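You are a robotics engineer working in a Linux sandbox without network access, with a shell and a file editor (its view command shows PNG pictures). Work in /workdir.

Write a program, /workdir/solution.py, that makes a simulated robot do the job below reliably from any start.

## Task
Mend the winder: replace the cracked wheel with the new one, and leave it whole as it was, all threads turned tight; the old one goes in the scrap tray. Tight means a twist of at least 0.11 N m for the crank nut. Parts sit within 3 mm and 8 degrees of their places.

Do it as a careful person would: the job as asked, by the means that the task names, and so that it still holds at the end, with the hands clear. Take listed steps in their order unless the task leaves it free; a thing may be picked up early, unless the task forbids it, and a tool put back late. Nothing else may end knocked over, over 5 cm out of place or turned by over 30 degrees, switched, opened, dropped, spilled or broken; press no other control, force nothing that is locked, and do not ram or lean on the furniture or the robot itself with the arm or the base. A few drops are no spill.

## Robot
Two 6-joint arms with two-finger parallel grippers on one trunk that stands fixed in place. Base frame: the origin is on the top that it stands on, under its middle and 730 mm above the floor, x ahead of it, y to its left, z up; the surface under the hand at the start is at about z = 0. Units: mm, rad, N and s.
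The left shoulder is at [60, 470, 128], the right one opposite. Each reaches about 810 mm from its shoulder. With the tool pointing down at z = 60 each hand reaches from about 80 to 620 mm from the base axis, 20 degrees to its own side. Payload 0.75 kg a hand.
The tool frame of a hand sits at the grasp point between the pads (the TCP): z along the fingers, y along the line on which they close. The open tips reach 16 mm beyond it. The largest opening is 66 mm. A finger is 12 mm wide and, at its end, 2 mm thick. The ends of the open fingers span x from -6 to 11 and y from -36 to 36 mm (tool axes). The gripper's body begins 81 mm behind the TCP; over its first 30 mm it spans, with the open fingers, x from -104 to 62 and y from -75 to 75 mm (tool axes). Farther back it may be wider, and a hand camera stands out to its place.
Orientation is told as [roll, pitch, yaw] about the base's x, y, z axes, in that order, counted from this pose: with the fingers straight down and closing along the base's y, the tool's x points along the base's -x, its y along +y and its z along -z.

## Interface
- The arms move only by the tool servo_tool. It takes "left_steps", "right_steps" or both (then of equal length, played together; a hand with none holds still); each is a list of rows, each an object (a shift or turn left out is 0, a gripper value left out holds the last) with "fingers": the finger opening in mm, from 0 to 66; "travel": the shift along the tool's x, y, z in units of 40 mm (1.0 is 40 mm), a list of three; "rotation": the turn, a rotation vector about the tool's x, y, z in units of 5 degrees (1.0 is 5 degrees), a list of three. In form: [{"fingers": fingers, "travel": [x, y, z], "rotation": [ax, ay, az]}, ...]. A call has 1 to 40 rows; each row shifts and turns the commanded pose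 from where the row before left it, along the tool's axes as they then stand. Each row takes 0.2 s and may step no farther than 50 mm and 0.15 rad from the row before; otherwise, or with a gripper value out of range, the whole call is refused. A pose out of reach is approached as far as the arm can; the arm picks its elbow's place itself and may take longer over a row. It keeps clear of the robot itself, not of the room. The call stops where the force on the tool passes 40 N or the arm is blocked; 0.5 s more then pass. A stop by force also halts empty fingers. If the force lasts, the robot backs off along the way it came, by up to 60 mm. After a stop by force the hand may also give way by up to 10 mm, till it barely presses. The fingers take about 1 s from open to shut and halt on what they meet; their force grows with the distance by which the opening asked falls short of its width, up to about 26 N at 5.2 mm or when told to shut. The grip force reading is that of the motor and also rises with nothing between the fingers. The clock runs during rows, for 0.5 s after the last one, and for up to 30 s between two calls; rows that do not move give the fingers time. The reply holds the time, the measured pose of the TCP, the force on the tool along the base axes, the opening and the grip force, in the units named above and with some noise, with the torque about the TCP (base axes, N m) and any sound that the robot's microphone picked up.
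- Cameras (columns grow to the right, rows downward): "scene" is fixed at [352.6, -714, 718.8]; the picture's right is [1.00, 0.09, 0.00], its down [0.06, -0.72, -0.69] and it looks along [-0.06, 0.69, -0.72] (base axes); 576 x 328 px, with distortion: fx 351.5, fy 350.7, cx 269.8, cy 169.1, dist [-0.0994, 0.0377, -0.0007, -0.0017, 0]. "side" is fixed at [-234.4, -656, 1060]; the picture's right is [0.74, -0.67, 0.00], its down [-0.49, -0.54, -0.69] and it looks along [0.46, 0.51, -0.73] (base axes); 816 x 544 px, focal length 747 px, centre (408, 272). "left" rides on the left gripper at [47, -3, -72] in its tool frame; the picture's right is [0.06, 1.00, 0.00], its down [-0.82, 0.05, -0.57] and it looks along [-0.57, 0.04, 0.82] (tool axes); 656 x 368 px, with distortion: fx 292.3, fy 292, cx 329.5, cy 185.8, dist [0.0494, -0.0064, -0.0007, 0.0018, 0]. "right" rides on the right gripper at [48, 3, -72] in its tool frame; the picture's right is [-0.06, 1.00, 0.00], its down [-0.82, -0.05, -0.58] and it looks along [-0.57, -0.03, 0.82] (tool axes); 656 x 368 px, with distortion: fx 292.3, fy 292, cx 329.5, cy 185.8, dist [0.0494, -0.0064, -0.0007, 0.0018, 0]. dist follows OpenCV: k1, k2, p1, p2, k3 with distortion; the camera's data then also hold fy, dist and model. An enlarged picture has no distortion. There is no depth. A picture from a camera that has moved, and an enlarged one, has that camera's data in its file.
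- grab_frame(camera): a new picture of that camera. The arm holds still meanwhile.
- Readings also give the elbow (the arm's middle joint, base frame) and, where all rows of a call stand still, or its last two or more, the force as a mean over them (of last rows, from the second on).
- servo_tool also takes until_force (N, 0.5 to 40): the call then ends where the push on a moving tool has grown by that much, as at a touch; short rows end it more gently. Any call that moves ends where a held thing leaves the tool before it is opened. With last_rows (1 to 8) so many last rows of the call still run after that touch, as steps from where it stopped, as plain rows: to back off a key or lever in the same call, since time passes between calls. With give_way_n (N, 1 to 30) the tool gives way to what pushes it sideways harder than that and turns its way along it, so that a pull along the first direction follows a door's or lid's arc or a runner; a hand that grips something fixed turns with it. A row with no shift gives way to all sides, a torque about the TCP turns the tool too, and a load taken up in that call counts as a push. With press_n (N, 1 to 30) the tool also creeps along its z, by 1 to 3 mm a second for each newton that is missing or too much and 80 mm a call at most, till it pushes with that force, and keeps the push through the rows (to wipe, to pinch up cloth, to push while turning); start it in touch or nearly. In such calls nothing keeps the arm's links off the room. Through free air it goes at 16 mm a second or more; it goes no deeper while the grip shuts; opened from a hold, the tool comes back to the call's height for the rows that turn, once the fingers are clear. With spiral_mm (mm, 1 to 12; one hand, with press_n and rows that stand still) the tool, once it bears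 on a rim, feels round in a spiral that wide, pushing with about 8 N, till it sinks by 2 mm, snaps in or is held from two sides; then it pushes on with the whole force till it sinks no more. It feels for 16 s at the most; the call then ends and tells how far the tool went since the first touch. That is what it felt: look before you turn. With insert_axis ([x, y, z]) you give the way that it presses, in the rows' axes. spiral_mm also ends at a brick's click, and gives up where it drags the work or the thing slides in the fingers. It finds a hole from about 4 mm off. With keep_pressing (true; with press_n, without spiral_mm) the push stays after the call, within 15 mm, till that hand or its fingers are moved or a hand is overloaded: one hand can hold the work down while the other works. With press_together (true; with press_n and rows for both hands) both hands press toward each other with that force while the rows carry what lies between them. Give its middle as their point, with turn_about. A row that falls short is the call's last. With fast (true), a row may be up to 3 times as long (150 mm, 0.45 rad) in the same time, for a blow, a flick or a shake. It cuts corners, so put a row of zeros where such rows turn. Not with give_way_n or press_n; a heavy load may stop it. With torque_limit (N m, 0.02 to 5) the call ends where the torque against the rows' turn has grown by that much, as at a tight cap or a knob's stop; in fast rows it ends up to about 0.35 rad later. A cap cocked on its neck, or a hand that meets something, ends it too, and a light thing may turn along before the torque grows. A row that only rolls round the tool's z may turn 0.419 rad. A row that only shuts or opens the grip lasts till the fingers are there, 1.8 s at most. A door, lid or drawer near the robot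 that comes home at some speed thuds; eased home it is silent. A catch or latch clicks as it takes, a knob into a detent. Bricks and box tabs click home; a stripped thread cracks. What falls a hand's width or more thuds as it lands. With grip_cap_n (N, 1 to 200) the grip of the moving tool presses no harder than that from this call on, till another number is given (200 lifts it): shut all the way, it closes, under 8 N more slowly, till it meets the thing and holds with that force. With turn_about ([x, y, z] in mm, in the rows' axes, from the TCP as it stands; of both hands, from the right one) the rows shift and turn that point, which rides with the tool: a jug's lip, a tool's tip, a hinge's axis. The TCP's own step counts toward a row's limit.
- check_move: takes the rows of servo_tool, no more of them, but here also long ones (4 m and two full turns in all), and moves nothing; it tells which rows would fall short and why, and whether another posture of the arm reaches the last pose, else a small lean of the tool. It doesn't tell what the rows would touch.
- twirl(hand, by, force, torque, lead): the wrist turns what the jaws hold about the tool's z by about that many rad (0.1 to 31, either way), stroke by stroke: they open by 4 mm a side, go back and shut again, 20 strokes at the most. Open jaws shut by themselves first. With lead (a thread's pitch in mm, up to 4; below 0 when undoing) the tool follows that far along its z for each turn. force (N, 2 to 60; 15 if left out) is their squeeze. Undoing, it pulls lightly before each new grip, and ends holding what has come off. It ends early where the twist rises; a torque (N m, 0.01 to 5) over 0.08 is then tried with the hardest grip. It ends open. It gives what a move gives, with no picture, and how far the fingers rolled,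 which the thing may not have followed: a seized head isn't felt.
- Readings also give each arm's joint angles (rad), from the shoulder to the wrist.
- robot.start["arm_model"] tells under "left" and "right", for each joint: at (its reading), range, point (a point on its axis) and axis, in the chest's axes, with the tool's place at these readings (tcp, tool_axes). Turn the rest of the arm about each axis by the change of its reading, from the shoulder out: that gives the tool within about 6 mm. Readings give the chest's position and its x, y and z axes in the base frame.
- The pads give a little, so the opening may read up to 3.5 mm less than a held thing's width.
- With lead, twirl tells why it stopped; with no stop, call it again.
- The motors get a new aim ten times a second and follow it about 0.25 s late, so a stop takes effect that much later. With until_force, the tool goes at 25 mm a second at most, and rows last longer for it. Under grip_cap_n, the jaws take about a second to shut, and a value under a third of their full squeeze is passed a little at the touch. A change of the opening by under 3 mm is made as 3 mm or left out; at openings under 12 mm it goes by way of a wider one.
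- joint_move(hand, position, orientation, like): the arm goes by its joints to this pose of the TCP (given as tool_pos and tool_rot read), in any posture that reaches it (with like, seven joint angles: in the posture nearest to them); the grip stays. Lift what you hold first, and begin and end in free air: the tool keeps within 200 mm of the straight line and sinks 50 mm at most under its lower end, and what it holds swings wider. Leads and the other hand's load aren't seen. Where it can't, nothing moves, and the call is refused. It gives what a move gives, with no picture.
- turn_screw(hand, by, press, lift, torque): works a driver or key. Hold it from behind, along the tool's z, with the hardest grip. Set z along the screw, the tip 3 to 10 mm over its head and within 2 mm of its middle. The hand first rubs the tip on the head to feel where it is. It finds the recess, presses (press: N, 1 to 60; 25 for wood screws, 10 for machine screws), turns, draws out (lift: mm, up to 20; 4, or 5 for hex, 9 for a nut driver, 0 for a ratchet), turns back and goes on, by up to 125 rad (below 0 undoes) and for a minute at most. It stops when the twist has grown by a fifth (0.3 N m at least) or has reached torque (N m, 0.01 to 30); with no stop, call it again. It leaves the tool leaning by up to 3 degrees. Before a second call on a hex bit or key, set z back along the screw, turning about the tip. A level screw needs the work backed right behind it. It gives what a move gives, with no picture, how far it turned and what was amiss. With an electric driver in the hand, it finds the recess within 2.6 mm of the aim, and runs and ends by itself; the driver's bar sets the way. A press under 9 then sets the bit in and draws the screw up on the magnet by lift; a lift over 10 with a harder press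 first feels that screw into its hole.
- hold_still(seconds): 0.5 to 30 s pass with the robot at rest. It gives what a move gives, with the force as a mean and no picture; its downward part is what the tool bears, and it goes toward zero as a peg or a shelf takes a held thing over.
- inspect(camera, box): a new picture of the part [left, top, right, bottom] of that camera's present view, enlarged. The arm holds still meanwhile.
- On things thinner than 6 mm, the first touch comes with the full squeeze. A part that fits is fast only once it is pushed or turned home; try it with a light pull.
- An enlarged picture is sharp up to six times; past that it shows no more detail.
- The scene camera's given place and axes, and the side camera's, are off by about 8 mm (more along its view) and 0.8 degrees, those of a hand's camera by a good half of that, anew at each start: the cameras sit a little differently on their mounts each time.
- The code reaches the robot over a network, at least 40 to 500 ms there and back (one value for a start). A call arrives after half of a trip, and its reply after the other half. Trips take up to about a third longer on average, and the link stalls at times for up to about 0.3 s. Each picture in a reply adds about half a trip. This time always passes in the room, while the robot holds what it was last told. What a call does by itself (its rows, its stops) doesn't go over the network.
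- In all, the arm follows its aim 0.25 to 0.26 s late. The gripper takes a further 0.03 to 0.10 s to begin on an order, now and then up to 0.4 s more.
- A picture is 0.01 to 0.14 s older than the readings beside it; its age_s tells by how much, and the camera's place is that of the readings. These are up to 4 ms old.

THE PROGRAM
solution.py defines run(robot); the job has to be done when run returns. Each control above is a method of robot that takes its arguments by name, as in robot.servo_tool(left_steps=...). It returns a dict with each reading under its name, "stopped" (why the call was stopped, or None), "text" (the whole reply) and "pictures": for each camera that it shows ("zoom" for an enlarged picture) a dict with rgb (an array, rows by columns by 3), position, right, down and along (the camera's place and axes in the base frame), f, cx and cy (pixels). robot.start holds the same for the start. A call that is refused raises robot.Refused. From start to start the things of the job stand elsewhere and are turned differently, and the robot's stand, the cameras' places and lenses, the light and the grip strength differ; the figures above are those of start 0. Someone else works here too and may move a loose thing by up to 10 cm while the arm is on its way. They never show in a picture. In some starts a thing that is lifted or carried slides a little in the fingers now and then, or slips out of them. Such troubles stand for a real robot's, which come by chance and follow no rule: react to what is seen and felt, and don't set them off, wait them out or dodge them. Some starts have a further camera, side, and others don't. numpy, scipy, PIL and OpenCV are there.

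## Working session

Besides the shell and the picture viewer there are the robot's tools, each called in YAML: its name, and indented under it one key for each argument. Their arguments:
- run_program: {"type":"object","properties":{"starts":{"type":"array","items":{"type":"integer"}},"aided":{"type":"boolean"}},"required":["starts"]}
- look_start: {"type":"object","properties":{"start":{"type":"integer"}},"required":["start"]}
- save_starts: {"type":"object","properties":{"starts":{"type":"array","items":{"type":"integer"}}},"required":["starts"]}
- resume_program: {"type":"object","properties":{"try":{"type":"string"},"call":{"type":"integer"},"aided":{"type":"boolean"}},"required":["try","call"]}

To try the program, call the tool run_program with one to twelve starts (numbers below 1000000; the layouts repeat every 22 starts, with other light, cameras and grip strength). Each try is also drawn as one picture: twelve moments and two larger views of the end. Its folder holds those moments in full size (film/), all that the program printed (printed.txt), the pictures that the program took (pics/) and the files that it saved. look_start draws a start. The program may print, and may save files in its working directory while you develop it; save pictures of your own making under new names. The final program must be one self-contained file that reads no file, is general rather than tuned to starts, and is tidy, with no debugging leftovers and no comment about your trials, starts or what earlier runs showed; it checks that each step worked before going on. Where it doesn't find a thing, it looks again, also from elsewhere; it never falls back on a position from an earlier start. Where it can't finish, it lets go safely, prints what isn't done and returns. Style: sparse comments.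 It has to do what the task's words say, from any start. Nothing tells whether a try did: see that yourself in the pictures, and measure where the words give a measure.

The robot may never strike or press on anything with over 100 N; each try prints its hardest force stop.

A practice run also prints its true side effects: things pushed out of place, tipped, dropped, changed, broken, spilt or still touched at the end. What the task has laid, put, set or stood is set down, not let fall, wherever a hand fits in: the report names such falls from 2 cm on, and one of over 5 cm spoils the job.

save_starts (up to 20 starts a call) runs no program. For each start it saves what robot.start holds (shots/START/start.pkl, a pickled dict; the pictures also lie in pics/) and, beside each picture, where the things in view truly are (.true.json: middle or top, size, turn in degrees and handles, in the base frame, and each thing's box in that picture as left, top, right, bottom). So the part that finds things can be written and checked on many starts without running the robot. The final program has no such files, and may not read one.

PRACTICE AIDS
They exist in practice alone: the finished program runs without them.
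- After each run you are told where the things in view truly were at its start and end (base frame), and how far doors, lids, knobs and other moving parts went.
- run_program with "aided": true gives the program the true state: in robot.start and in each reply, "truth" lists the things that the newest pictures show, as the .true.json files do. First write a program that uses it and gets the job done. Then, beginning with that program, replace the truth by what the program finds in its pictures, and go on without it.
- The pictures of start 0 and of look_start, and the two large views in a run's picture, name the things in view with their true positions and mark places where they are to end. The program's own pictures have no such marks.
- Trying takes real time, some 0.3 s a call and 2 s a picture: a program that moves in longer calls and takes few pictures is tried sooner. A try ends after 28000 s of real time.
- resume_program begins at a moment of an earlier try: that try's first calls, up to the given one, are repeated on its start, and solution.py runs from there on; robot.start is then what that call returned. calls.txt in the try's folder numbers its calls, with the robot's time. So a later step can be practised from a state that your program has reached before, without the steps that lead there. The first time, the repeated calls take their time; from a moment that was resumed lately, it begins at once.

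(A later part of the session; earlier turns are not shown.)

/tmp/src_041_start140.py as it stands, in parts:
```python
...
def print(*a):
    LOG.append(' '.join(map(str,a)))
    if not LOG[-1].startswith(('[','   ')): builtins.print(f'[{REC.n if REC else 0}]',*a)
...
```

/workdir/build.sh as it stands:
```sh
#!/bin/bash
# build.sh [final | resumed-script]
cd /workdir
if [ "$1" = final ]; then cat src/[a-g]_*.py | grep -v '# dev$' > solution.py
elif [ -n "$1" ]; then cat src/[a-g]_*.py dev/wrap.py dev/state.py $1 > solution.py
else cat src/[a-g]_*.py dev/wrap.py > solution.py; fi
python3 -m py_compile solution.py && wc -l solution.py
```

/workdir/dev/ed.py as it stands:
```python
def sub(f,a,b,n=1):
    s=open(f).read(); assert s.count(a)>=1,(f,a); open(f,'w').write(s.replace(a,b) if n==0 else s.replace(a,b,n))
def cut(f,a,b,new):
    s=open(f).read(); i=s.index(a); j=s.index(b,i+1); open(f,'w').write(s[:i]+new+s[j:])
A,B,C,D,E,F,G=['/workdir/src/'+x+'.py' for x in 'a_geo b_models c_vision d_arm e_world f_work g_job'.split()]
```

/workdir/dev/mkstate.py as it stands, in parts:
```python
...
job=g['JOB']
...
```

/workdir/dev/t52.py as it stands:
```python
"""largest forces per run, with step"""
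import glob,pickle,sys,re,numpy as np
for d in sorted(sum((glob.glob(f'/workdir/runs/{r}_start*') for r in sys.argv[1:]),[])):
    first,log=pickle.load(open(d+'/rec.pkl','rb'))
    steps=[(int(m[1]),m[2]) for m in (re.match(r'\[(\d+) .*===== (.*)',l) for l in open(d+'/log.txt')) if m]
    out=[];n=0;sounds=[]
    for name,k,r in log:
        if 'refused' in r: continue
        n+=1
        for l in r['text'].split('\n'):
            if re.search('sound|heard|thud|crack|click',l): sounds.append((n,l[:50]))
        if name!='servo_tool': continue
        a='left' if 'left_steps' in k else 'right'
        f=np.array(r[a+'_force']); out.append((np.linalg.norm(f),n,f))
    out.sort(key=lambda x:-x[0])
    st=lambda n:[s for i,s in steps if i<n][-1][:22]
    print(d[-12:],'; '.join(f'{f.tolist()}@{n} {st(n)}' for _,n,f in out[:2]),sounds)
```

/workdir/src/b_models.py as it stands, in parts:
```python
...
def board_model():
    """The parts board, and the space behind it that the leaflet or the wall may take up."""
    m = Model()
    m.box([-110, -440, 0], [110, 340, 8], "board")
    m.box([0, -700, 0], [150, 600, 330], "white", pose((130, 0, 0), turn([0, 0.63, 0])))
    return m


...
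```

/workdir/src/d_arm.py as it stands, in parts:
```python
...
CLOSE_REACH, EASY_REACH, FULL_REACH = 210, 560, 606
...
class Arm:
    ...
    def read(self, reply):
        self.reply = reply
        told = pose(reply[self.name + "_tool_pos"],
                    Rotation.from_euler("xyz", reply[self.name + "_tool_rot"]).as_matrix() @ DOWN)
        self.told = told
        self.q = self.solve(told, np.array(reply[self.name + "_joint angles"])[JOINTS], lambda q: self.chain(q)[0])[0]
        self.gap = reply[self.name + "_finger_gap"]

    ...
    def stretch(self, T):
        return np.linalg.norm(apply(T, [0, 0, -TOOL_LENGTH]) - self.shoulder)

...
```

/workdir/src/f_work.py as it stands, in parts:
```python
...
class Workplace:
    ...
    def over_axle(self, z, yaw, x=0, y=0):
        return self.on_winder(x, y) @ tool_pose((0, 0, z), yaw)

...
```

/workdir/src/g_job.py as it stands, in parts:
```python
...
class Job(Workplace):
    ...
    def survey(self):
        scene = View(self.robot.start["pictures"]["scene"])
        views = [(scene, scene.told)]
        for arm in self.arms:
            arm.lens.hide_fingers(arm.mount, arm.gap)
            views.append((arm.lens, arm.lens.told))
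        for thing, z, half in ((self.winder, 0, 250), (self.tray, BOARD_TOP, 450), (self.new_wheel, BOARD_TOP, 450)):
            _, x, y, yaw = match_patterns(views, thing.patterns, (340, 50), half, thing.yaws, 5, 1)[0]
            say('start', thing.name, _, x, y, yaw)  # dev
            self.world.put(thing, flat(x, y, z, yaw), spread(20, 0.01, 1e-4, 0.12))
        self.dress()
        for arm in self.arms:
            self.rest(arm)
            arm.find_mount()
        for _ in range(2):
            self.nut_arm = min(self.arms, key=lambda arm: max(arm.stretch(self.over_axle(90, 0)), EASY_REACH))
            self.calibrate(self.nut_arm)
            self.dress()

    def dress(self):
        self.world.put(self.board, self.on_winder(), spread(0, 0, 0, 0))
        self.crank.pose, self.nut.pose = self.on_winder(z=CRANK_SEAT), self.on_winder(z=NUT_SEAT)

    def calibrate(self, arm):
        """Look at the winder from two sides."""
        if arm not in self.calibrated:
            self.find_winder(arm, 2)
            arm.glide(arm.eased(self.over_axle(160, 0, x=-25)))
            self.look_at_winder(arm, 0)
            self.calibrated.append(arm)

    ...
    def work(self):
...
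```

```bash
cd /workdir && python3 - <<'E'
exec(open('/workdir/dev/ed.py').read())
sub(G,'''        for _ in range(2):
            self.nut_arm = min(self.arms, key=lambda arm: max(arm.stretch(self.over_axle(90, 0)), EASY_REACH))
            self.calibrate(self.nut_arm)
            self.dress()
''','''        for _ in range(2):
            self.nut_arm = self.better_arm()
            self.calibrate(self.nut_arm)
            self.dress()

    def better_arm(self):
        """The left one has more room to set things down, so it does the nut if it can."""
        left, right = (arm.stretch(self.over_axle(90, 0)) for arm in self.arms)
        return self.left if left < max(right, EASY_REACH + 22) else self.right
''')
E
cat > dev/r3.py <<'E'
def resumed(job):
    job.board.model = board_model()
    job.work()
E
cat dev/mkstate.py | head -30; python3 dev/mkstate.py runs/048_start235 247 | tail -3 && ./build.sh dev/r3.py
```

```text
"""mkstate.py RUN N: state of the job just before call N+1 -> dev/state.py"""
import sys,zlib,base64,gc
sys.path.insert(0,'/workdir/dev')
from replay import *
run,N=sys.argv[1],int(sys.argv[2])
g,_=replay(run,until=N)
job=g['JOB']
items=job.arms+job.world.things
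def plain(v):
    if any(v is x for x in items): return ('@',v.name)
    if isinstance(v,dict): return {plain(k):plain(x) for k,x in v.items()}
    if isinstance(v,(list,tuple)): return type(v)(plain(x) for x in v)
    if v is None or isinstance(v,(np.ndarray,np.generic,int,float,str,bool)): return v
    raise TypeError
def fields(o,skip=()):
    d={}
    for k,v in o.__dict__.items():
        if k in skip: continue
        try: d[k]=plain(v)
        except TypeError: pass
    return d
st=dict(pickle.loads(zlib.decompress(base64.b64decode(g['STATE'])))['start'] if g.get('STATE') else load(run)[0])
st['pictures']={c:dict(p,rgb=np.zeros_like(p['rgb'])) for c,p in st['pictures'].items()}
for x in job.arms: x.reply={k:v for k,v in x.reply.items() if k!='pictures'}
S=dict(start=st,n=N,items={x.name:fields(x,('patterns','yaws')) for x in items},job=fields(job,('arms',)),cov=job.world.cov,slots={x.name:job.world.slot[x] for x in items})
open('/workdir/dev/state.py','w').write('STATE='+repr(base64.b64encode(zlib.compress(pickle.dumps(S))))+'\n')
print('state at',g['REC'].n,list(S['job']))
state at 247 ['left', 'right', 'board', 'winder', 'tray', 'nut', 'crank', 'old_wheel', 'new_wheel', 'mounted', 'active', 'stray', 'bad_spots', 'nut_arm', 'calibrated', 'scrapped', 'tight', 'straight']
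2164 solution.py
```

resume_program:
  try: "048_start235"
  call: 247

```text
start 235: the program ran to its end; ended at 769 s after 152 calls; force stops 0; side effects: none; picture: runs/049_start235/film.png
truly, at the start (base frame, mm): new wheel middle [348.0, 177.0, 27.0], turned 17.0 degrees; crank middle [372.0, 12.0, 84.0], turned 90.0 degrees; crank nut middle [372.0, -10.0, 76.0], turned -90.0 degrees; cracked wheel middle [372.0, -10.0, 49.0], turned -90.0 degrees; scrap tray top [372.0, -310.0, 12.0], turned -90.0 degrees; winder base middle [372.0, -60.0, 87.0], turned -90.0 degrees; parts board middle [372.0, -60.0, 4.0], turned -90.0 degrees; scrap tray middle [372.0, -310.0, 23.0], turned -90.0 degrees; winder leaflet middle [630.0, -53.0, 133.0], turned -88.0 degrees
truly, at the end (base frame, mm): new wheel middle [368.0, -13.0, 49.0], turned 3.0 degrees; crank middle [366.0, 10.0, 84.0], turned 93.0 degrees; crank nut middle [368.0, -13.0, 76.0], turned -62.0 degrees; cracked wheel middle [381.0, -308.0, 31.0], turned -165.0 degrees; scrap tray top [372.0, -310.0, 12.0], turned -90.0 degrees; scrap tray middle [372.0, -310.0, 23.0], turned -90.0 degrees; winder base middle [369.0, -63.0, 87.0], turned -89.0 degrees; parts board middle [372.0, -60.0, 4.0], turned -90.0 degrees; thread reel middle [277.0, -640.0, 21.0], turned -90.0 degrees
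[399] The winder is mended.
```

```bash
cd /workdir && grep -v "guess\|roughness\|see \|settled in [0-4]\|twist" runs/049_start235/log.txt | cut -c1-150 | head -32; ./build.sh; rm -rf src_v7; cp -r src src_v7
```

```text
[247 0s] ===== get back the part that fell
[250 480s] sighting [(0.32, 1, '[ 226.2 -205.6    0. ] yaw -84.9 tip [0. 0.]')]
[255 488s] sighting [(0.37, 1, '[ 224.7 -207.     0. ] yaw -74.4 tip [0. 0.]')]
[256 488s]     nut [ 225.9 -205.6   -0.2] yaw 117.7 tip [0.1 0. ] | tool [ 213.1 -278.7  178. ] yaw 89.7 tip [-0.6 -0.6]
[259 498s]     nut [ 225.8 -205.5   -0.6] yaw 118.1 tip [0.1 0. ] | tool [ 223.  -206.9   75.2] yaw -152.3 tip [-0.  -0.1]
[263 506s] pick [ 0.35 -0.75 -0.05  0.   -0.    0.  ]
[267 520s]     grip [-0.1  4.5 25.4] yaw 90.1 tip [-0.1 -0. ]
[269 525s] set down [ 209.2 -254.2   -0.9] yaw 13.2 tip [ 0.1 -0.3] -1.5 -0.9 8.6
[274 538s]     nut [ 208.8 -253.4   -0.3] yaw 13.1 tip [-0.   0.1] | tool [ 201.2 -225.5   61.2] yaw -76.9 tip [-10.   43.4]
[278 546s] pick [ 0.15 -0.13 -1.03  0.   -0.   -0.  ]
[283 567s] set down [ 184.2 -304.9   15.7] yaw -166.8 tip [ 0.  -0.1] 16.0 15.7 2.1
[284 568s] set down [ 184.7 -304.7   11.6] yaw -166.6 tip [ 0.2 -0.1] 12.5 11.6 0.5
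[285 569s] set down [ 184.8 -304.8    8.7] yaw -166.4 tip [ 0.3 -0.1] 9.0 8.7 0.6
[286 571s] set down [ 184.5 -304.8    5.5] yaw -166.3 tip [ 0.4 -0. ] 5.5 5.5 0.4
[287 572s] set down [ 184.5 -305.3    1.5] yaw -166.3 tip [ 0.3 -0. ] 2.0 1.5 1.2
[288 574s] set down [ 184.6 -305.9    0. ] yaw -166.4 tip [0.2 0.5] -1.5 0.0 11.0
[290 578s] ===== start the nut on its thread
[293 582s]     nut [ 184.3 -307.2    0.5] yaw -166.4 tip [-0.  0.] | tool [ 184.2 -307.9   70.9] yaw 88.7 tip [-0.1  0.2]
[295 587s] pick [ 0.2  -0.13 -0.81  0.   -0.    0.  ]
[299 596s]     winder [361.8  -7.9   0. ] yaw 0.9 tip [-0.  0.] | tool [342.   -9.7 112.7] yaw 90.4 tip [-0.1  0. ]
[302 601s]     grip [ 1.   3.6 20.2] yaw -105.2 tip [0.7 1.1]
[305 606s] slip [0.4 0.1 0.1] yaw 0.0 tip [-0.4 -0.3] wanted 3.2 [-3.5, -6.2, -0.5]
[306 607s] slip [0.3 0.1 0.2] yaw 0.1 tip [-0.2 -0.2] wanted -1.5 [2.0, 2.6, 7.0]
[308 608s]     nut [361.3  -8.3  75. ] yaw 0.9 tip [-0.  0.] | tool [365.4  -6.2  93.3] yaw -159.7 tip [0.1 0. ]
[314 617s] settled in 6 [-0.6  0.2 -0.8] [ 3. -1.  2.]
[314 617s] grip [ 0.6 -0.2 20.8] yaw -160.8 tip [0.1 0.2]
[319 627s] pull 0.0 [-2.5, -6.4, -11.2]
[320 628s] ===== tighten the nut
[322 632s]     nut [361.5  -8.   74.1] yaw 0.8 tip [-0.  0.] | tool [362.2  -7.   95.6] yaw -159.0 tip [-0.2 -0.4]
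[323 634s] grip [ 0.  -0.2 20.5] yaw -160.5 tip [0.1 0.1]
[327 644s]     nut [361.5  -8.3  73.3] yaw 0.8 tip [-0.  0.] | tool [362.   -8.5  95.7] yaw -159.8 tip [-0.1  0.1]
[329 648s] grip [ 0.9  0.3 19.9] yaw -160.8 tip [-0.1 -0.1]
2160 solution.py
```

run_program:
  starts: [203,221,237,259,243,264,206,207,208,209,210,211]

```text
start 203: the program ran to its end; ended at 515 s after 280 calls; force stops 0; side effects: none; picture: runs/050_start203/film.png
truly, at the start (base frame, mm): new wheel middle [301.0, 231.0, 27.0], turned -156.0 degrees; crank middle [322.0, 62.0, 84.0], turned 90.0 degrees; crank nut middle [322.0, 40.0, 76.0], turned -90.0 degrees; cracked wheel middle [322.0, 40.0, 49.0], turned -90.0 degrees; scrap tray top [322.0, -260.0, 12.0], turned -90.0 degrees; winder base middle [322.0, -10.0, 87.0], turned -90.0 degrees; parts board middle [322.0, -10.0, 4.0], turned -90.0 degrees; scrap tray middle [322.0, -260.0, 23.0], turned -90.0 degrees; winder leaflet middle [555.0, 5.0, 133.0], turned -90.0 degrees
truly, at the end (base frame, mm): new wheel middle [321.0, 41.0, 49.0], turned -179.0 degrees; crank middle [320.0, 64.0, 84.0], turned 91.0 degrees; crank nut middle [321.0, 41.0, 76.0], turned 164.0 degrees; cracked wheel middle [327.0, -258.0, 31.0], turned -88.0 degrees; scrap tray top [322.0, -260.0, 12.0], turned -90.0 degrees; scrap tray middle [322.0, -260.0, 23.0], turned -90.0 degrees; winder base middle [321.0, -9.0, 87.0], turned -90.0 degrees; parts board middle [322.0, -10.0, 4.0], turned -90.0 degrees
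[280] The winder is mended.

start 221: the program ran to its end; ended at 469 s after 279 calls; force stops 0; side effects: none; picture: runs/050_start221/film.png
truly, at the start (base frame, mm): new wheel middle [294.0, 231.0, 27.0], turned -88.0 degrees; crank middle [272.0, 12.0, 84.0], turned 90.0 degrees; crank nut middle [272.0, -10.0, 76.0], turned -90.0 degrees; cracked wheel middle [272.0, -10.0, 49.0], turned -90.0 degrees; scrap tray top [272.0, -310.0, 12.0], turned -90.0 degrees; winder base middle [272.0, -60.0, 87.0], turned -90.0 degrees; scrap tray middle [272.0, -310.0, 23.0], turned -90.0 degrees; parts board middle [272.0, -60.0, 4.0], turned -90.0 degrees; winder leaflet middle [522.0, -65.0, 133.0], turned -88.0 degrees
truly, at the end (base frame, mm): new wheel middle [270.0, -8.0, 49.0], turned 0.0 degrees; crank middle [270.0, 15.0, 84.0], turned 90.0 degrees; crank nut middle [270.0, -8.0, 76.0], turned 113.0 degrees; cracked wheel middle [274.0, -308.0, 31.0], turned -89.0 degrees; scrap tray top [272.0, -310.0, 12.0], turned -90.0 degrees; scrap tray middle [272.0, -310.0, 23.0], turned -90.0 degrees; winder base middle [271.0, -58.0, 87.0], turned -90.0 degrees; parts board middle [272.0, -60.0, 4.0], turned -90.0 degrees; thread reel middle [177.0, -640.0, 21.0], turned -90.0 degrees
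[279] The winder is mended.

start 237: the program ran to its end; ended at 529 s after 339 calls; force stops 0; side effects: none; picture: runs/050_start237/film.png
truly, at the start (base frame, mm): new wheel middle [408.0, 163.0, 27.0], turned -175.0 degrees; crank middle [322.0, 12.0, 84.0], turned 90.0 degrees; crank nut middle [322.0, -10.0, 76.0], turned -90.0 degrees; cracked wheel middle [322.0, -10.0, 49.0], turned -90.0 degrees; scrap tray top [322.0, -310.0, 12.0], turned -90.0 degrees; winder base middle [322.0, -60.0, 87.0], turned -90.0 degrees; parts board middle [322.0, -60.0, 4.0], turned -90.0 degrees; scrap tray middle [322.0, -310.0, 23.0], turned -90.0 degrees; winder leaflet middle [589.0, -60.0, 133.0], turned -90.0 degrees
truly, at the end (base frame, mm): new wheel middle [322.0, -11.0, 49.0], turned -179.0 degrees; crank middle [322.0, 12.0, 84.0], turned 91.0 degrees; crank nut middle [322.0, -11.0, 76.0], turned 152.0 degrees; cracked wheel middle [325.0, -310.0, 31.0], turned -89.0 degrees; scrap tray top [322.0, -310.0, 12.0], turned -90.0 degrees; scrap tray middle [322.0, -310.0, 23.0], turned -90.0 degrees; winder base middle [322.0, -61.0, 87.0], turned -90.0 degrees; parts board middle [322.0, -60.0, 4.0], turned -90.0 degrees; thread reel middle [227.0, -640.0, 21.0], turned -90.0 degrees
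[339] The winder is mended.

start 259: the program ran to its end; ended at 571 s after 345 calls; force stops 0; side effects: none; picture: runs/050_start259/film.png
truly, at the start (base frame, mm): new wheel middle [408.0, 163.0, 27.0], turned -175.0 degrees; crank middle [322.0, 12.0, 84.0], turned 90.0 degrees; crank nut middle [322.0, -10.0, 76.0], turned -90.0 degrees; cracked wheel middle [322.0, -10.0, 49.0], turned -90.0 degrees; scrap tray top [322.0, -310.0, 12.0], turned -90.0 degrees; scrap tray middle [322.0, -310.0, 23.0], turned -90.0 degrees; winder base middle [322.0, -60.0, 87.0], turned -90.0 degrees; parts board middle [322.0, -60.0, 4.0], turned -90.0 degrees; winder leaflet middle [589.0, -60.0, 133.0], turned -90.0 degrees
truly, at the end (base frame, mm): new wheel middle [321.0, -9.0, 49.0], turned -179.0 degrees; crank middle [320.0, 14.0, 84.0], turned 91.0 degrees; crank nut middle [321.0, -8.0, 76.0], turned 145.0 degrees; cracked wheel middle [323.0, -310.0, 31.0], turned -91.0 degrees; scrap tray top [322.0, -310.0, 12.0], turned -90.0 degrees; scrap tray middle [322.0, -310.0, 23.0], turned -90.0 degrees; winder base middle [321.0, -58.0, 87.0], turned -90.0 degrees; parts board middle [322.0, -60.0, 4.0], turned -90.0 degrees; thread reel middle [227.0, -640.0, 21.0], turned -90.0 degrees
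[88] Could not take the crank off at this go: the crank slipped out of the fingers.
[345] The winder is mended.

start 243: the program ran to its end; ended at 496 s after 291 calls; force stops 0; side effects: none; picture: runs/050_start243/film.png
truly, at the start (base frame, mm): new wheel middle [294.0, 231.0, 27.0], turned -88.0 degrees; crank middle [272.0, 12.0, 84.0], turned 90.0 degrees; crank nut middle [272.0, -10.0, 76.0], turned -90.0 degrees; cracked wheel middle [272.0, -10.0, 49.0], turned -90.0 degrees; scrap tray top [272.0, -310.0, 12.0], turned -90.0 degrees; winder base middle [272.0, -60.0, 87.0], turned -90.0 degrees; winder leaflet middle [522.0, -65.0, 133.0], turned -88.0 degrees; parts board middle [272.0, -60.0, 4.0], turned -90.0 degrees; scrap tray middle [272.0, -310.0, 23.0], turned -90.0 degrees
truly, at the end (base frame, mm): new wheel middle [269.0, -4.0, 49.0], turned -88.0 degrees; crank middle [268.0, 19.0, 84.0], turned 92.0 degrees; crank nut middle [269.0, -4.0, 76.0], turned 114.0 degrees; cracked wheel middle [276.0, -309.0, 31.0], turned -91.0 degrees; scrap tray top [272.0, -310.0, 12.0], turned -90.0 degrees; scrap tray middle [272.0, -310.0, 23.0], turned -90.0 degrees; winder base middle [270.0, -54.0, 87.0], turned -89.0 degrees; parts board middle [272.0, -60.0, 4.0], turned -90.0 degrees
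[291] The winder is mended.

start 264: the program ran to its end; ended at 707 s after 382 calls; force stops 0; side effects: none; picture: runs/050_start264/film.png
truly, at the start (base frame, mm): new wheel middle [375.0, 227.0, 27.0], turned 174.0 degrees; crank middle [372.0, 12.0, 84.0], turned 90.0 degrees; crank nut middle [372.0, -10.0, 76.0], turned -90.0 degrees; cracked wheel middle [372.0, -10.0, 49.0], turned -90.0 degrees; scrap tray top [372.0, -310.0, 12.0], turned -90.0 degrees; winder base middle [372.0, -60.0, 87.0], turned -90.0 degrees; parts board middle [372.0, -60.0, 4.0], turned -90.0 degrees; scrap tray middle [372.0, -310.0, 23.0], turned -90.0 degrees; winder leaflet middle [632.0, -41.0, 133.0], turned -89.0 degrees
truly, at the end (base frame, mm): new wheel middle [368.0, -12.0, 49.0], turned -179.0 degrees; crank middle [368.0, 10.0, 84.0], turned 91.0 degrees; crank nut middle [368.0, -12.0, 76.0], turned 90.0 degrees; cracked wheel middle [380.0, -308.0, 31.0], turned -165.0 degrees; scrap tray top [372.0, -310.0, 12.0], turned -90.0 degrees; scrap tray middle [372.0, -310.0, 23.0], turned -90.0 degrees; winder base middle [369.0, -62.0, 87.0], turned -89.0 degrees; parts board middle [372.0, -60.0, 4.0], turned -90.0 degrees; thread reel middle [277.0, -640.0, 21.0], turned -90.0 degrees
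[178] Could not fit the crank at this go: the crank slipped out of the fingers.
[207] Could not fit the crank at this go: the crank slipped out of the fingers.
[382] The winder is mended.

start 206: the program ran to its end; ended at 501 s after 259 calls; force stops 0; side effects: none; picture: runs/050_start206/film.png
truly, at the start (base frame, mm): new wheel middle [328.0, 229.0, 27.0], turned -108.0 degrees; crank middle [322.0, 62.0, 84.0], turned 90.0 degrees; crank nut middle [322.0, 40.0, 76.0], turned -90.0 degrees; cracked wheel middle [322.0, 40.0, 49.0], turned -90.0 degrees; scrap tray top [322.0, -260.0, 12.0], turned -90.0 degrees; winder base middle [322.0, -10.0, 87.0], turned -90.0 degrees; parts board middle [322.0, -10.0, 4.0], turned -90.0 degrees; scrap tray middle [322.0, -260.0, 23.0], turned -90.0 degrees; winder leaflet middle [570.0, -27.0, 133.0], turned -96.0 degrees
truly, at the end (base frame, mm): new wheel middle [320.0, 42.0, 49.0], turned -90.0 degrees; crank middle [319.0, 64.0, 84.0], turned 90.0 degrees; crank nut middle [319.0, 42.0, 76.0], turned -176.0 degrees; cracked wheel middle [321.0, -260.0, 31.0], turned -87.0 degrees; scrap tray top [322.0, -260.0, 12.0], turned -90.0 degrees; scrap tray middle [322.0, -260.0, 23.0], turned -90.0 degrees; thread reel middle [227.0, -590.0, 21.0], turned -90.0 degrees; winder base middle [320.0, -8.0, 87.0], turned -89.0 degrees; parts board middle [322.0, -10.0, 4.0], turned -90.0 degrees
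[259] The winder is mended.

start 207: the program ran to its end; ended at 651 s after 318 calls; force stops 0; side effects: none; picture: runs/050_start207/film.png
truly, at the start (base frame, mm): new wheel middle [383.0, 305.0, 27.0], turned -94.0 degrees; crank middle [372.0, 112.0, 84.0], turned 90.0 degrees; crank nut middle [372.0, 90.0, 76.0], turned -90.0 degrees; cracked wheel middle [372.0, 90.0, 49.0], turned -90.0 degrees; scrap tray top [372.0, -210.0, 12.0], turned -90.0 degrees; winder base middle [372.0, 40.0, 87.0], turned -90.0 degrees; scrap tray middle [372.0, -210.0, 23.0], turned -90.0 degrees; parts board middle [372.0, 40.0, 4.0], turned -90.0 degrees; winder leaflet middle [610.0, 30.0, 133.0], turned -91.0 degrees
truly, at the end (base frame, mm): new wheel middle [367.0, 94.0, 49.0], turned -89.0 degrees; crank middle [367.0, 117.0, 84.0], turned 91.0 degrees; crank nut middle [367.0, 94.0, 76.0], turned -170.0 degrees; cracked wheel middle [379.0, -209.0, 31.0], turned -134.0 degrees; scrap tray top [372.0, -209.0, 12.0], turned -90.0 degrees; scrap tray middle [372.0, -209.0, 23.0], turned -90.0 degrees; thread reel middle [277.0, -540.0, 21.0], turned -90.0 degrees; winder base middle [368.0, 44.0, 87.0], turned -89.0 degrees; parts board middle [372.0, 41.0, 4.0], turned -90.0 degrees
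[78] Could not take the crank off at this go: the crank slipped out of the fingers.
[318] The winder is mended.

start 208: the program ran to its end; ended at 514 s after 293 calls; force stops 0; side effects: none; picture: runs/050_start208/film.png
truly, at the start (base frame, mm): new wheel middle [298.0, 229.0, 27.0], turned -103.0 degrees; crank middle [322.0, 62.0, 84.0], turned 90.0 degrees; crank nut middle [322.0, 40.0, 76.0], turned -90.0 degrees; cracked wheel middle [322.0, 40.0, 49.0], turned -90.0 degrees; scrap tray top [322.0, -260.0, 12.0], turned -90.0 degrees; winder base middle [322.0, -10.0, 87.0], turned -90.0 degrees; parts board middle [322.0, -10.0, 4.0], turned -90.0 degrees; scrap tray middle [322.0, -260.0, 23.0], turned -90.0 degrees; winder leaflet middle [571.0, 33.0, 133.0], turned -94.0 degrees
truly, at the end (base frame, mm): new wheel middle [319.0, 43.0, 49.0], turned -89.0 degrees; crank middle [318.0, 65.0, 84.0], turned 91.0 degrees; crank nut middle [319.0, 43.0, 76.0], turned -160.0 degrees; cracked wheel middle [327.0, -260.0, 31.0], turned -89.0 degrees; scrap tray top [322.0, -260.0, 12.0], turned -90.0 degrees; scrap tray middle [322.0, -260.0, 23.0], turned -90.0 degrees; winder base middle [320.0, -7.0, 87.0], turned -89.0 degrees; parts board middle [322.0, -10.0, 4.0], turned -90.0 degrees
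[293] The winder is mended.

start 209: the program ran to its end; ended at 437 s after 263 calls; force stops 0; side effects: none; picture: runs/050_start209/film.png
truly, at the start (base frame, mm): new wheel middle [328.0, 247.0, 27.0], turned 178.0 degrees; crank middle [322.0, 62.0, 84.0], turned 90.0 degrees; crank nut middle [322.0, 40.0, 76.0], turned -90.0 degrees; cracked wheel middle [322.0, 40.0, 49.0], turned -90.0 degrees; scrap tray top [322.0, -260.0, 12.0], turned -90.0 degrees; winder base middle [322.0, -10.0, 87.0], turned -90.0 degrees; parts board middle [322.0, -10.0, 4.0], turned -90.0 degrees; scrap tray middle [322.0, -260.0, 23.0], turned -90.0 degrees; winder leaflet middle [576.0, -42.0, 133.0], turned -86.0 degrees
truly, at the end (base frame, mm): new wheel middle [321.0, 40.0, 49.0], turned 179.0 degrees; crank middle [322.0, 62.0, 84.0], turned 89.0 degrees; crank nut middle [322.0, 40.0, 76.0], turned -172.0 degrees; cracked wheel middle [330.0, -257.0, 31.0], turned -89.0 degrees; scrap tray top [322.0, -260.0, 12.0], turned -90.0 degrees; scrap tray middle [322.0, -260.0, 23.0], turned -90.0 degrees; thread reel middle [227.0, -590.0, 21.0], turned -90.0 degrees; winder base middle [322.0, -10.0, 87.0], turned -90.0 degrees; parts board middle [322.0, -10.0, 4.0], turned -90.0 degrees
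[263] The winder is mended.

start 210: the program ran to its end; ended at 479 s after 279 calls; force stops 0; side effects: none; picture: runs/050_start210/film.png
truly, at the start (base frame, mm): new wheel middle [376.0, 267.0, 27.0], turned 132.0 degrees; crank middle [372.0, 112.0, 84.0], turned 90.0 degrees; crank nut middle [372.0, 90.0, 76.0], turned -90.0 degrees; cracked wheel middle [372.0, 90.0, 49.0], turned -90.0 degrees; scrap tray top [372.0, -210.0, 12.0], turned -90.0 degrees; winder base middle [372.0, 40.0, 87.0], turned -90.0 degrees; scrap tray middle [372.0, -210.0, 23.0], turned -90.0 degrees; parts board middle [372.0, 40.0, 4.0], turned -90.0 degrees; winder leaflet middle [618.0, 52.0, 133.0], turned -89.0 degrees
truly, at the end (base frame, mm): new wheel middle [371.0, 90.0, 49.0], turned -179.0 degrees; crank middle [371.0, 113.0, 84.0], turned 91.0 degrees; crank nut middle [372.0, 90.0, 76.0], turned 176.0 degrees; cracked wheel middle [366.0, -210.0, 31.0], turned -132.0 degrees; scrap tray top [372.0, -210.0, 12.0], turned -90.0 degrees; scrap tray middle [372.0, -210.0, 23.0], turned -90.0 degrees; thread reel middle [277.0, -540.0, 21.0], turned -90.0 degrees; parts board middle [372.0, 40.0, 4.0], turned -90.0 degrees; winder base middle [372.0, 40.0, 87.0], turned -90.0 degrees
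[279] The winder is mended.

start 211: the program ran to its end; ended at 496 s after 314 calls; force stops 0; side effects: none; picture: runs/050_start211/film.png
truly, at the start (base frame, mm): new wheel middle [423.0, 361.0, 27.0], turned 55.0 degrees; crank middle [372.0, 162.0, 84.0], turned 90.0 degrees; crank nut middle [372.0, 140.0, 76.0], turned -90.0 degrees; cracked wheel middle [372.0, 140.0, 49.0], turned -90.0 degrees; scrap tray top [372.0, -160.0, 12.0], turned -90.0 degrees; thread reel middle [277.0, -490.0, 21.0], turned -90.0 degrees; winder base middle [372.0, 90.0, 87.0], turned -90.0 degrees; parts board middle [372.0, 90.0, 4.0], turned -90.0 degrees; scrap tray middle [372.0, -160.0, 23.0], turned -90.0 degrees; winder leaflet middle [627.0, 80.0, 133.0], turned -91.0 degrees; yellow t-shirt middle [166.0, -760.0, 2.0], its own corners (two of the hem, then the upper outer ends) [[-17.0, -895.0, 2.0], [-16.0, -626.0, 5.0], [253.0, -551.0, 3.0], [253.0, -969.0, 3.0]], the middle of its top edge [326.0, -760.0, 2.0], 100% lying open
truly, at the end (base frame, mm): new wheel middle [370.0, 141.0, 49.0], turned 92.0 degrees; crank middle [369.0, 164.0, 84.0], turned 92.0 degrees; crank nut middle [370.0, 142.0, 76.0], turned -154.0 degrees; cracked wheel middle [374.0, -154.0, 31.0], turned -135.0 degrees; scrap tray top [372.0, -160.0, 12.0], turned -90.0 degrees; thread reel middle [277.0, -490.0, 21.0], turned -90.0 degrees; scrap tray middle [372.0, -160.0, 23.0], turned -90.0 degrees; winder base middle [370.0, 92.0, 87.0], turned -89.0 degrees; parts board middle [372.0, 90.0, 4.0], turned -90.0 degrees
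[314] The winder is mended.
```

```bash
cd /workdir; python3 dev/t52.py 050 | cut -c1-150; cat > dev/t57.py <<'E'
"""final twist, slow settles and low shares, one line a run"""
import glob,re,sys
for d in sorted(sum((glob.glob(f'/workdir/runs/{r}_start*') for r in sys.argv[1:]),[])):
    L=open(d+'/log.txt').read()
    tw=[float(x) for x in re.findall(r'twist -?[\d.]+ (-?[\d.]+)',L)]
    low=[f'{k}:{s}@{n}' for n,k,s in re.findall(r'\[(\d+) \d+s\] see (.*): n \d+ share ([\d.]+)',L) if float(s)<0.66]
    print(d[-12:],'twist',tw[-3:],'slow',len(re.findall('settled in [78]',L)),'cpu',re.findall(r'cpu (\d+)',L),' '.join(low[:7]))
E
python3 dev/t57.py 050
```

```text
050_start203 [-0.8, 0.5, 11.6]@62 take the nut off; [-1.0, -0.2, -11.5]@205 start the nut on its t []
050_start206 [-2.6, 2.4, -12.5]@186 start the nut on its t; [1.0, -0.3, 10.3]@184 start the nut on its t []
050_start207 [-0.8, 1.1, 11.3]@99 get back the part that; [-1.4, 1.1, -9.7]@246 start the nut on its t []
050_start208 [-1.0, -0.2, -8.8]@215 start the nut on its t; [0.0, 3.3, 7.9]@65 take the nut off []
050_start209 [-1.3, 3.9, -11.5]@192 start the nut on its t; [0.5, -2.3, 8.8]@191 start the nut on its t []
050_start210 [0.1, -0.9, -10.4]@208 start the nut on its t; [-1.3, 1.0, 7.7]@62 take the nut off []
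050_start211 [-2.1, 2.0, -11.8]@230 start the nut on its t; [-0.2, 0.1, 8.9]@220 start the nut on its t []
050_start221 [0.9, 2.9, 11.9]@62 take the nut off; [-0.1, 2.9, 11.8]@80 take the crank off []
050_start237 [-4.1, -3.2, 19.7]@126 put the cracked wheel ; [-3.8, 6.4, 8.6]@173 fit the new wheel []
050_start243 [0.3, 4.2, 13.6]@87 take the crank off; [-0.3, 2.5, 11.2]@66 take the nut off []
050_start259 [-2.7, 2.5, 11.9]@200 fit the new wheel; [-0.8, 3.0, 8.7]@74 take the nut off []
050_start264 [-1.3, 1.0, 11.9]@129 put the cracked wheel ; [-0.3, 1.0, 10.6]@195 get back the part that [(178, 'heard: thud')]
050_start203 twist [0.178, 0.189, 0.206] slow 1 cpu ['15'] new wheel:0.01@122
050_start206 twist [0.14, 0.151, 0.197] slow 0 cpu ['16'] 
050_start207 twist [0.17, 0.172, 0.31] slow 0 cpu ['32'] 
050_start208 twist [0.138, 0.176, 0.196] slow 0 cpu ['15'] new wheel:0.00@125
050_start209 twist [0.141, 0.168, 0.301] slow 0 cpu ['16'] 
050_start210 twist [0.151, 0.143, 0.199] slow 1 cpu ['18'] cracked wheel:0.04@107
050_start211 twist [0.167, 0.178, 0.263] slow 1 cpu ['18'] new wheel:0.11@136
050_start221 twist [0.153, 0.189, 0.214] slow 1 cpu ['18'] 
050_start237 twist [0.184, 0.168, 0.247] slow 3 cpu ['19'] nut:0.00@217
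050_start243 twist [0.139, 0.163, 0.286] slow 2 cpu ['20'] new wheel:0.09@127
050_start259 twist [0.146, 0.164, 0.242] slow 1 cpu ['35'] crank:0.46@94
050_start264 twist [0.134, 0.148, 0.3] slow 2 cpu ['21'] held cracked wheel:0.23@126
```

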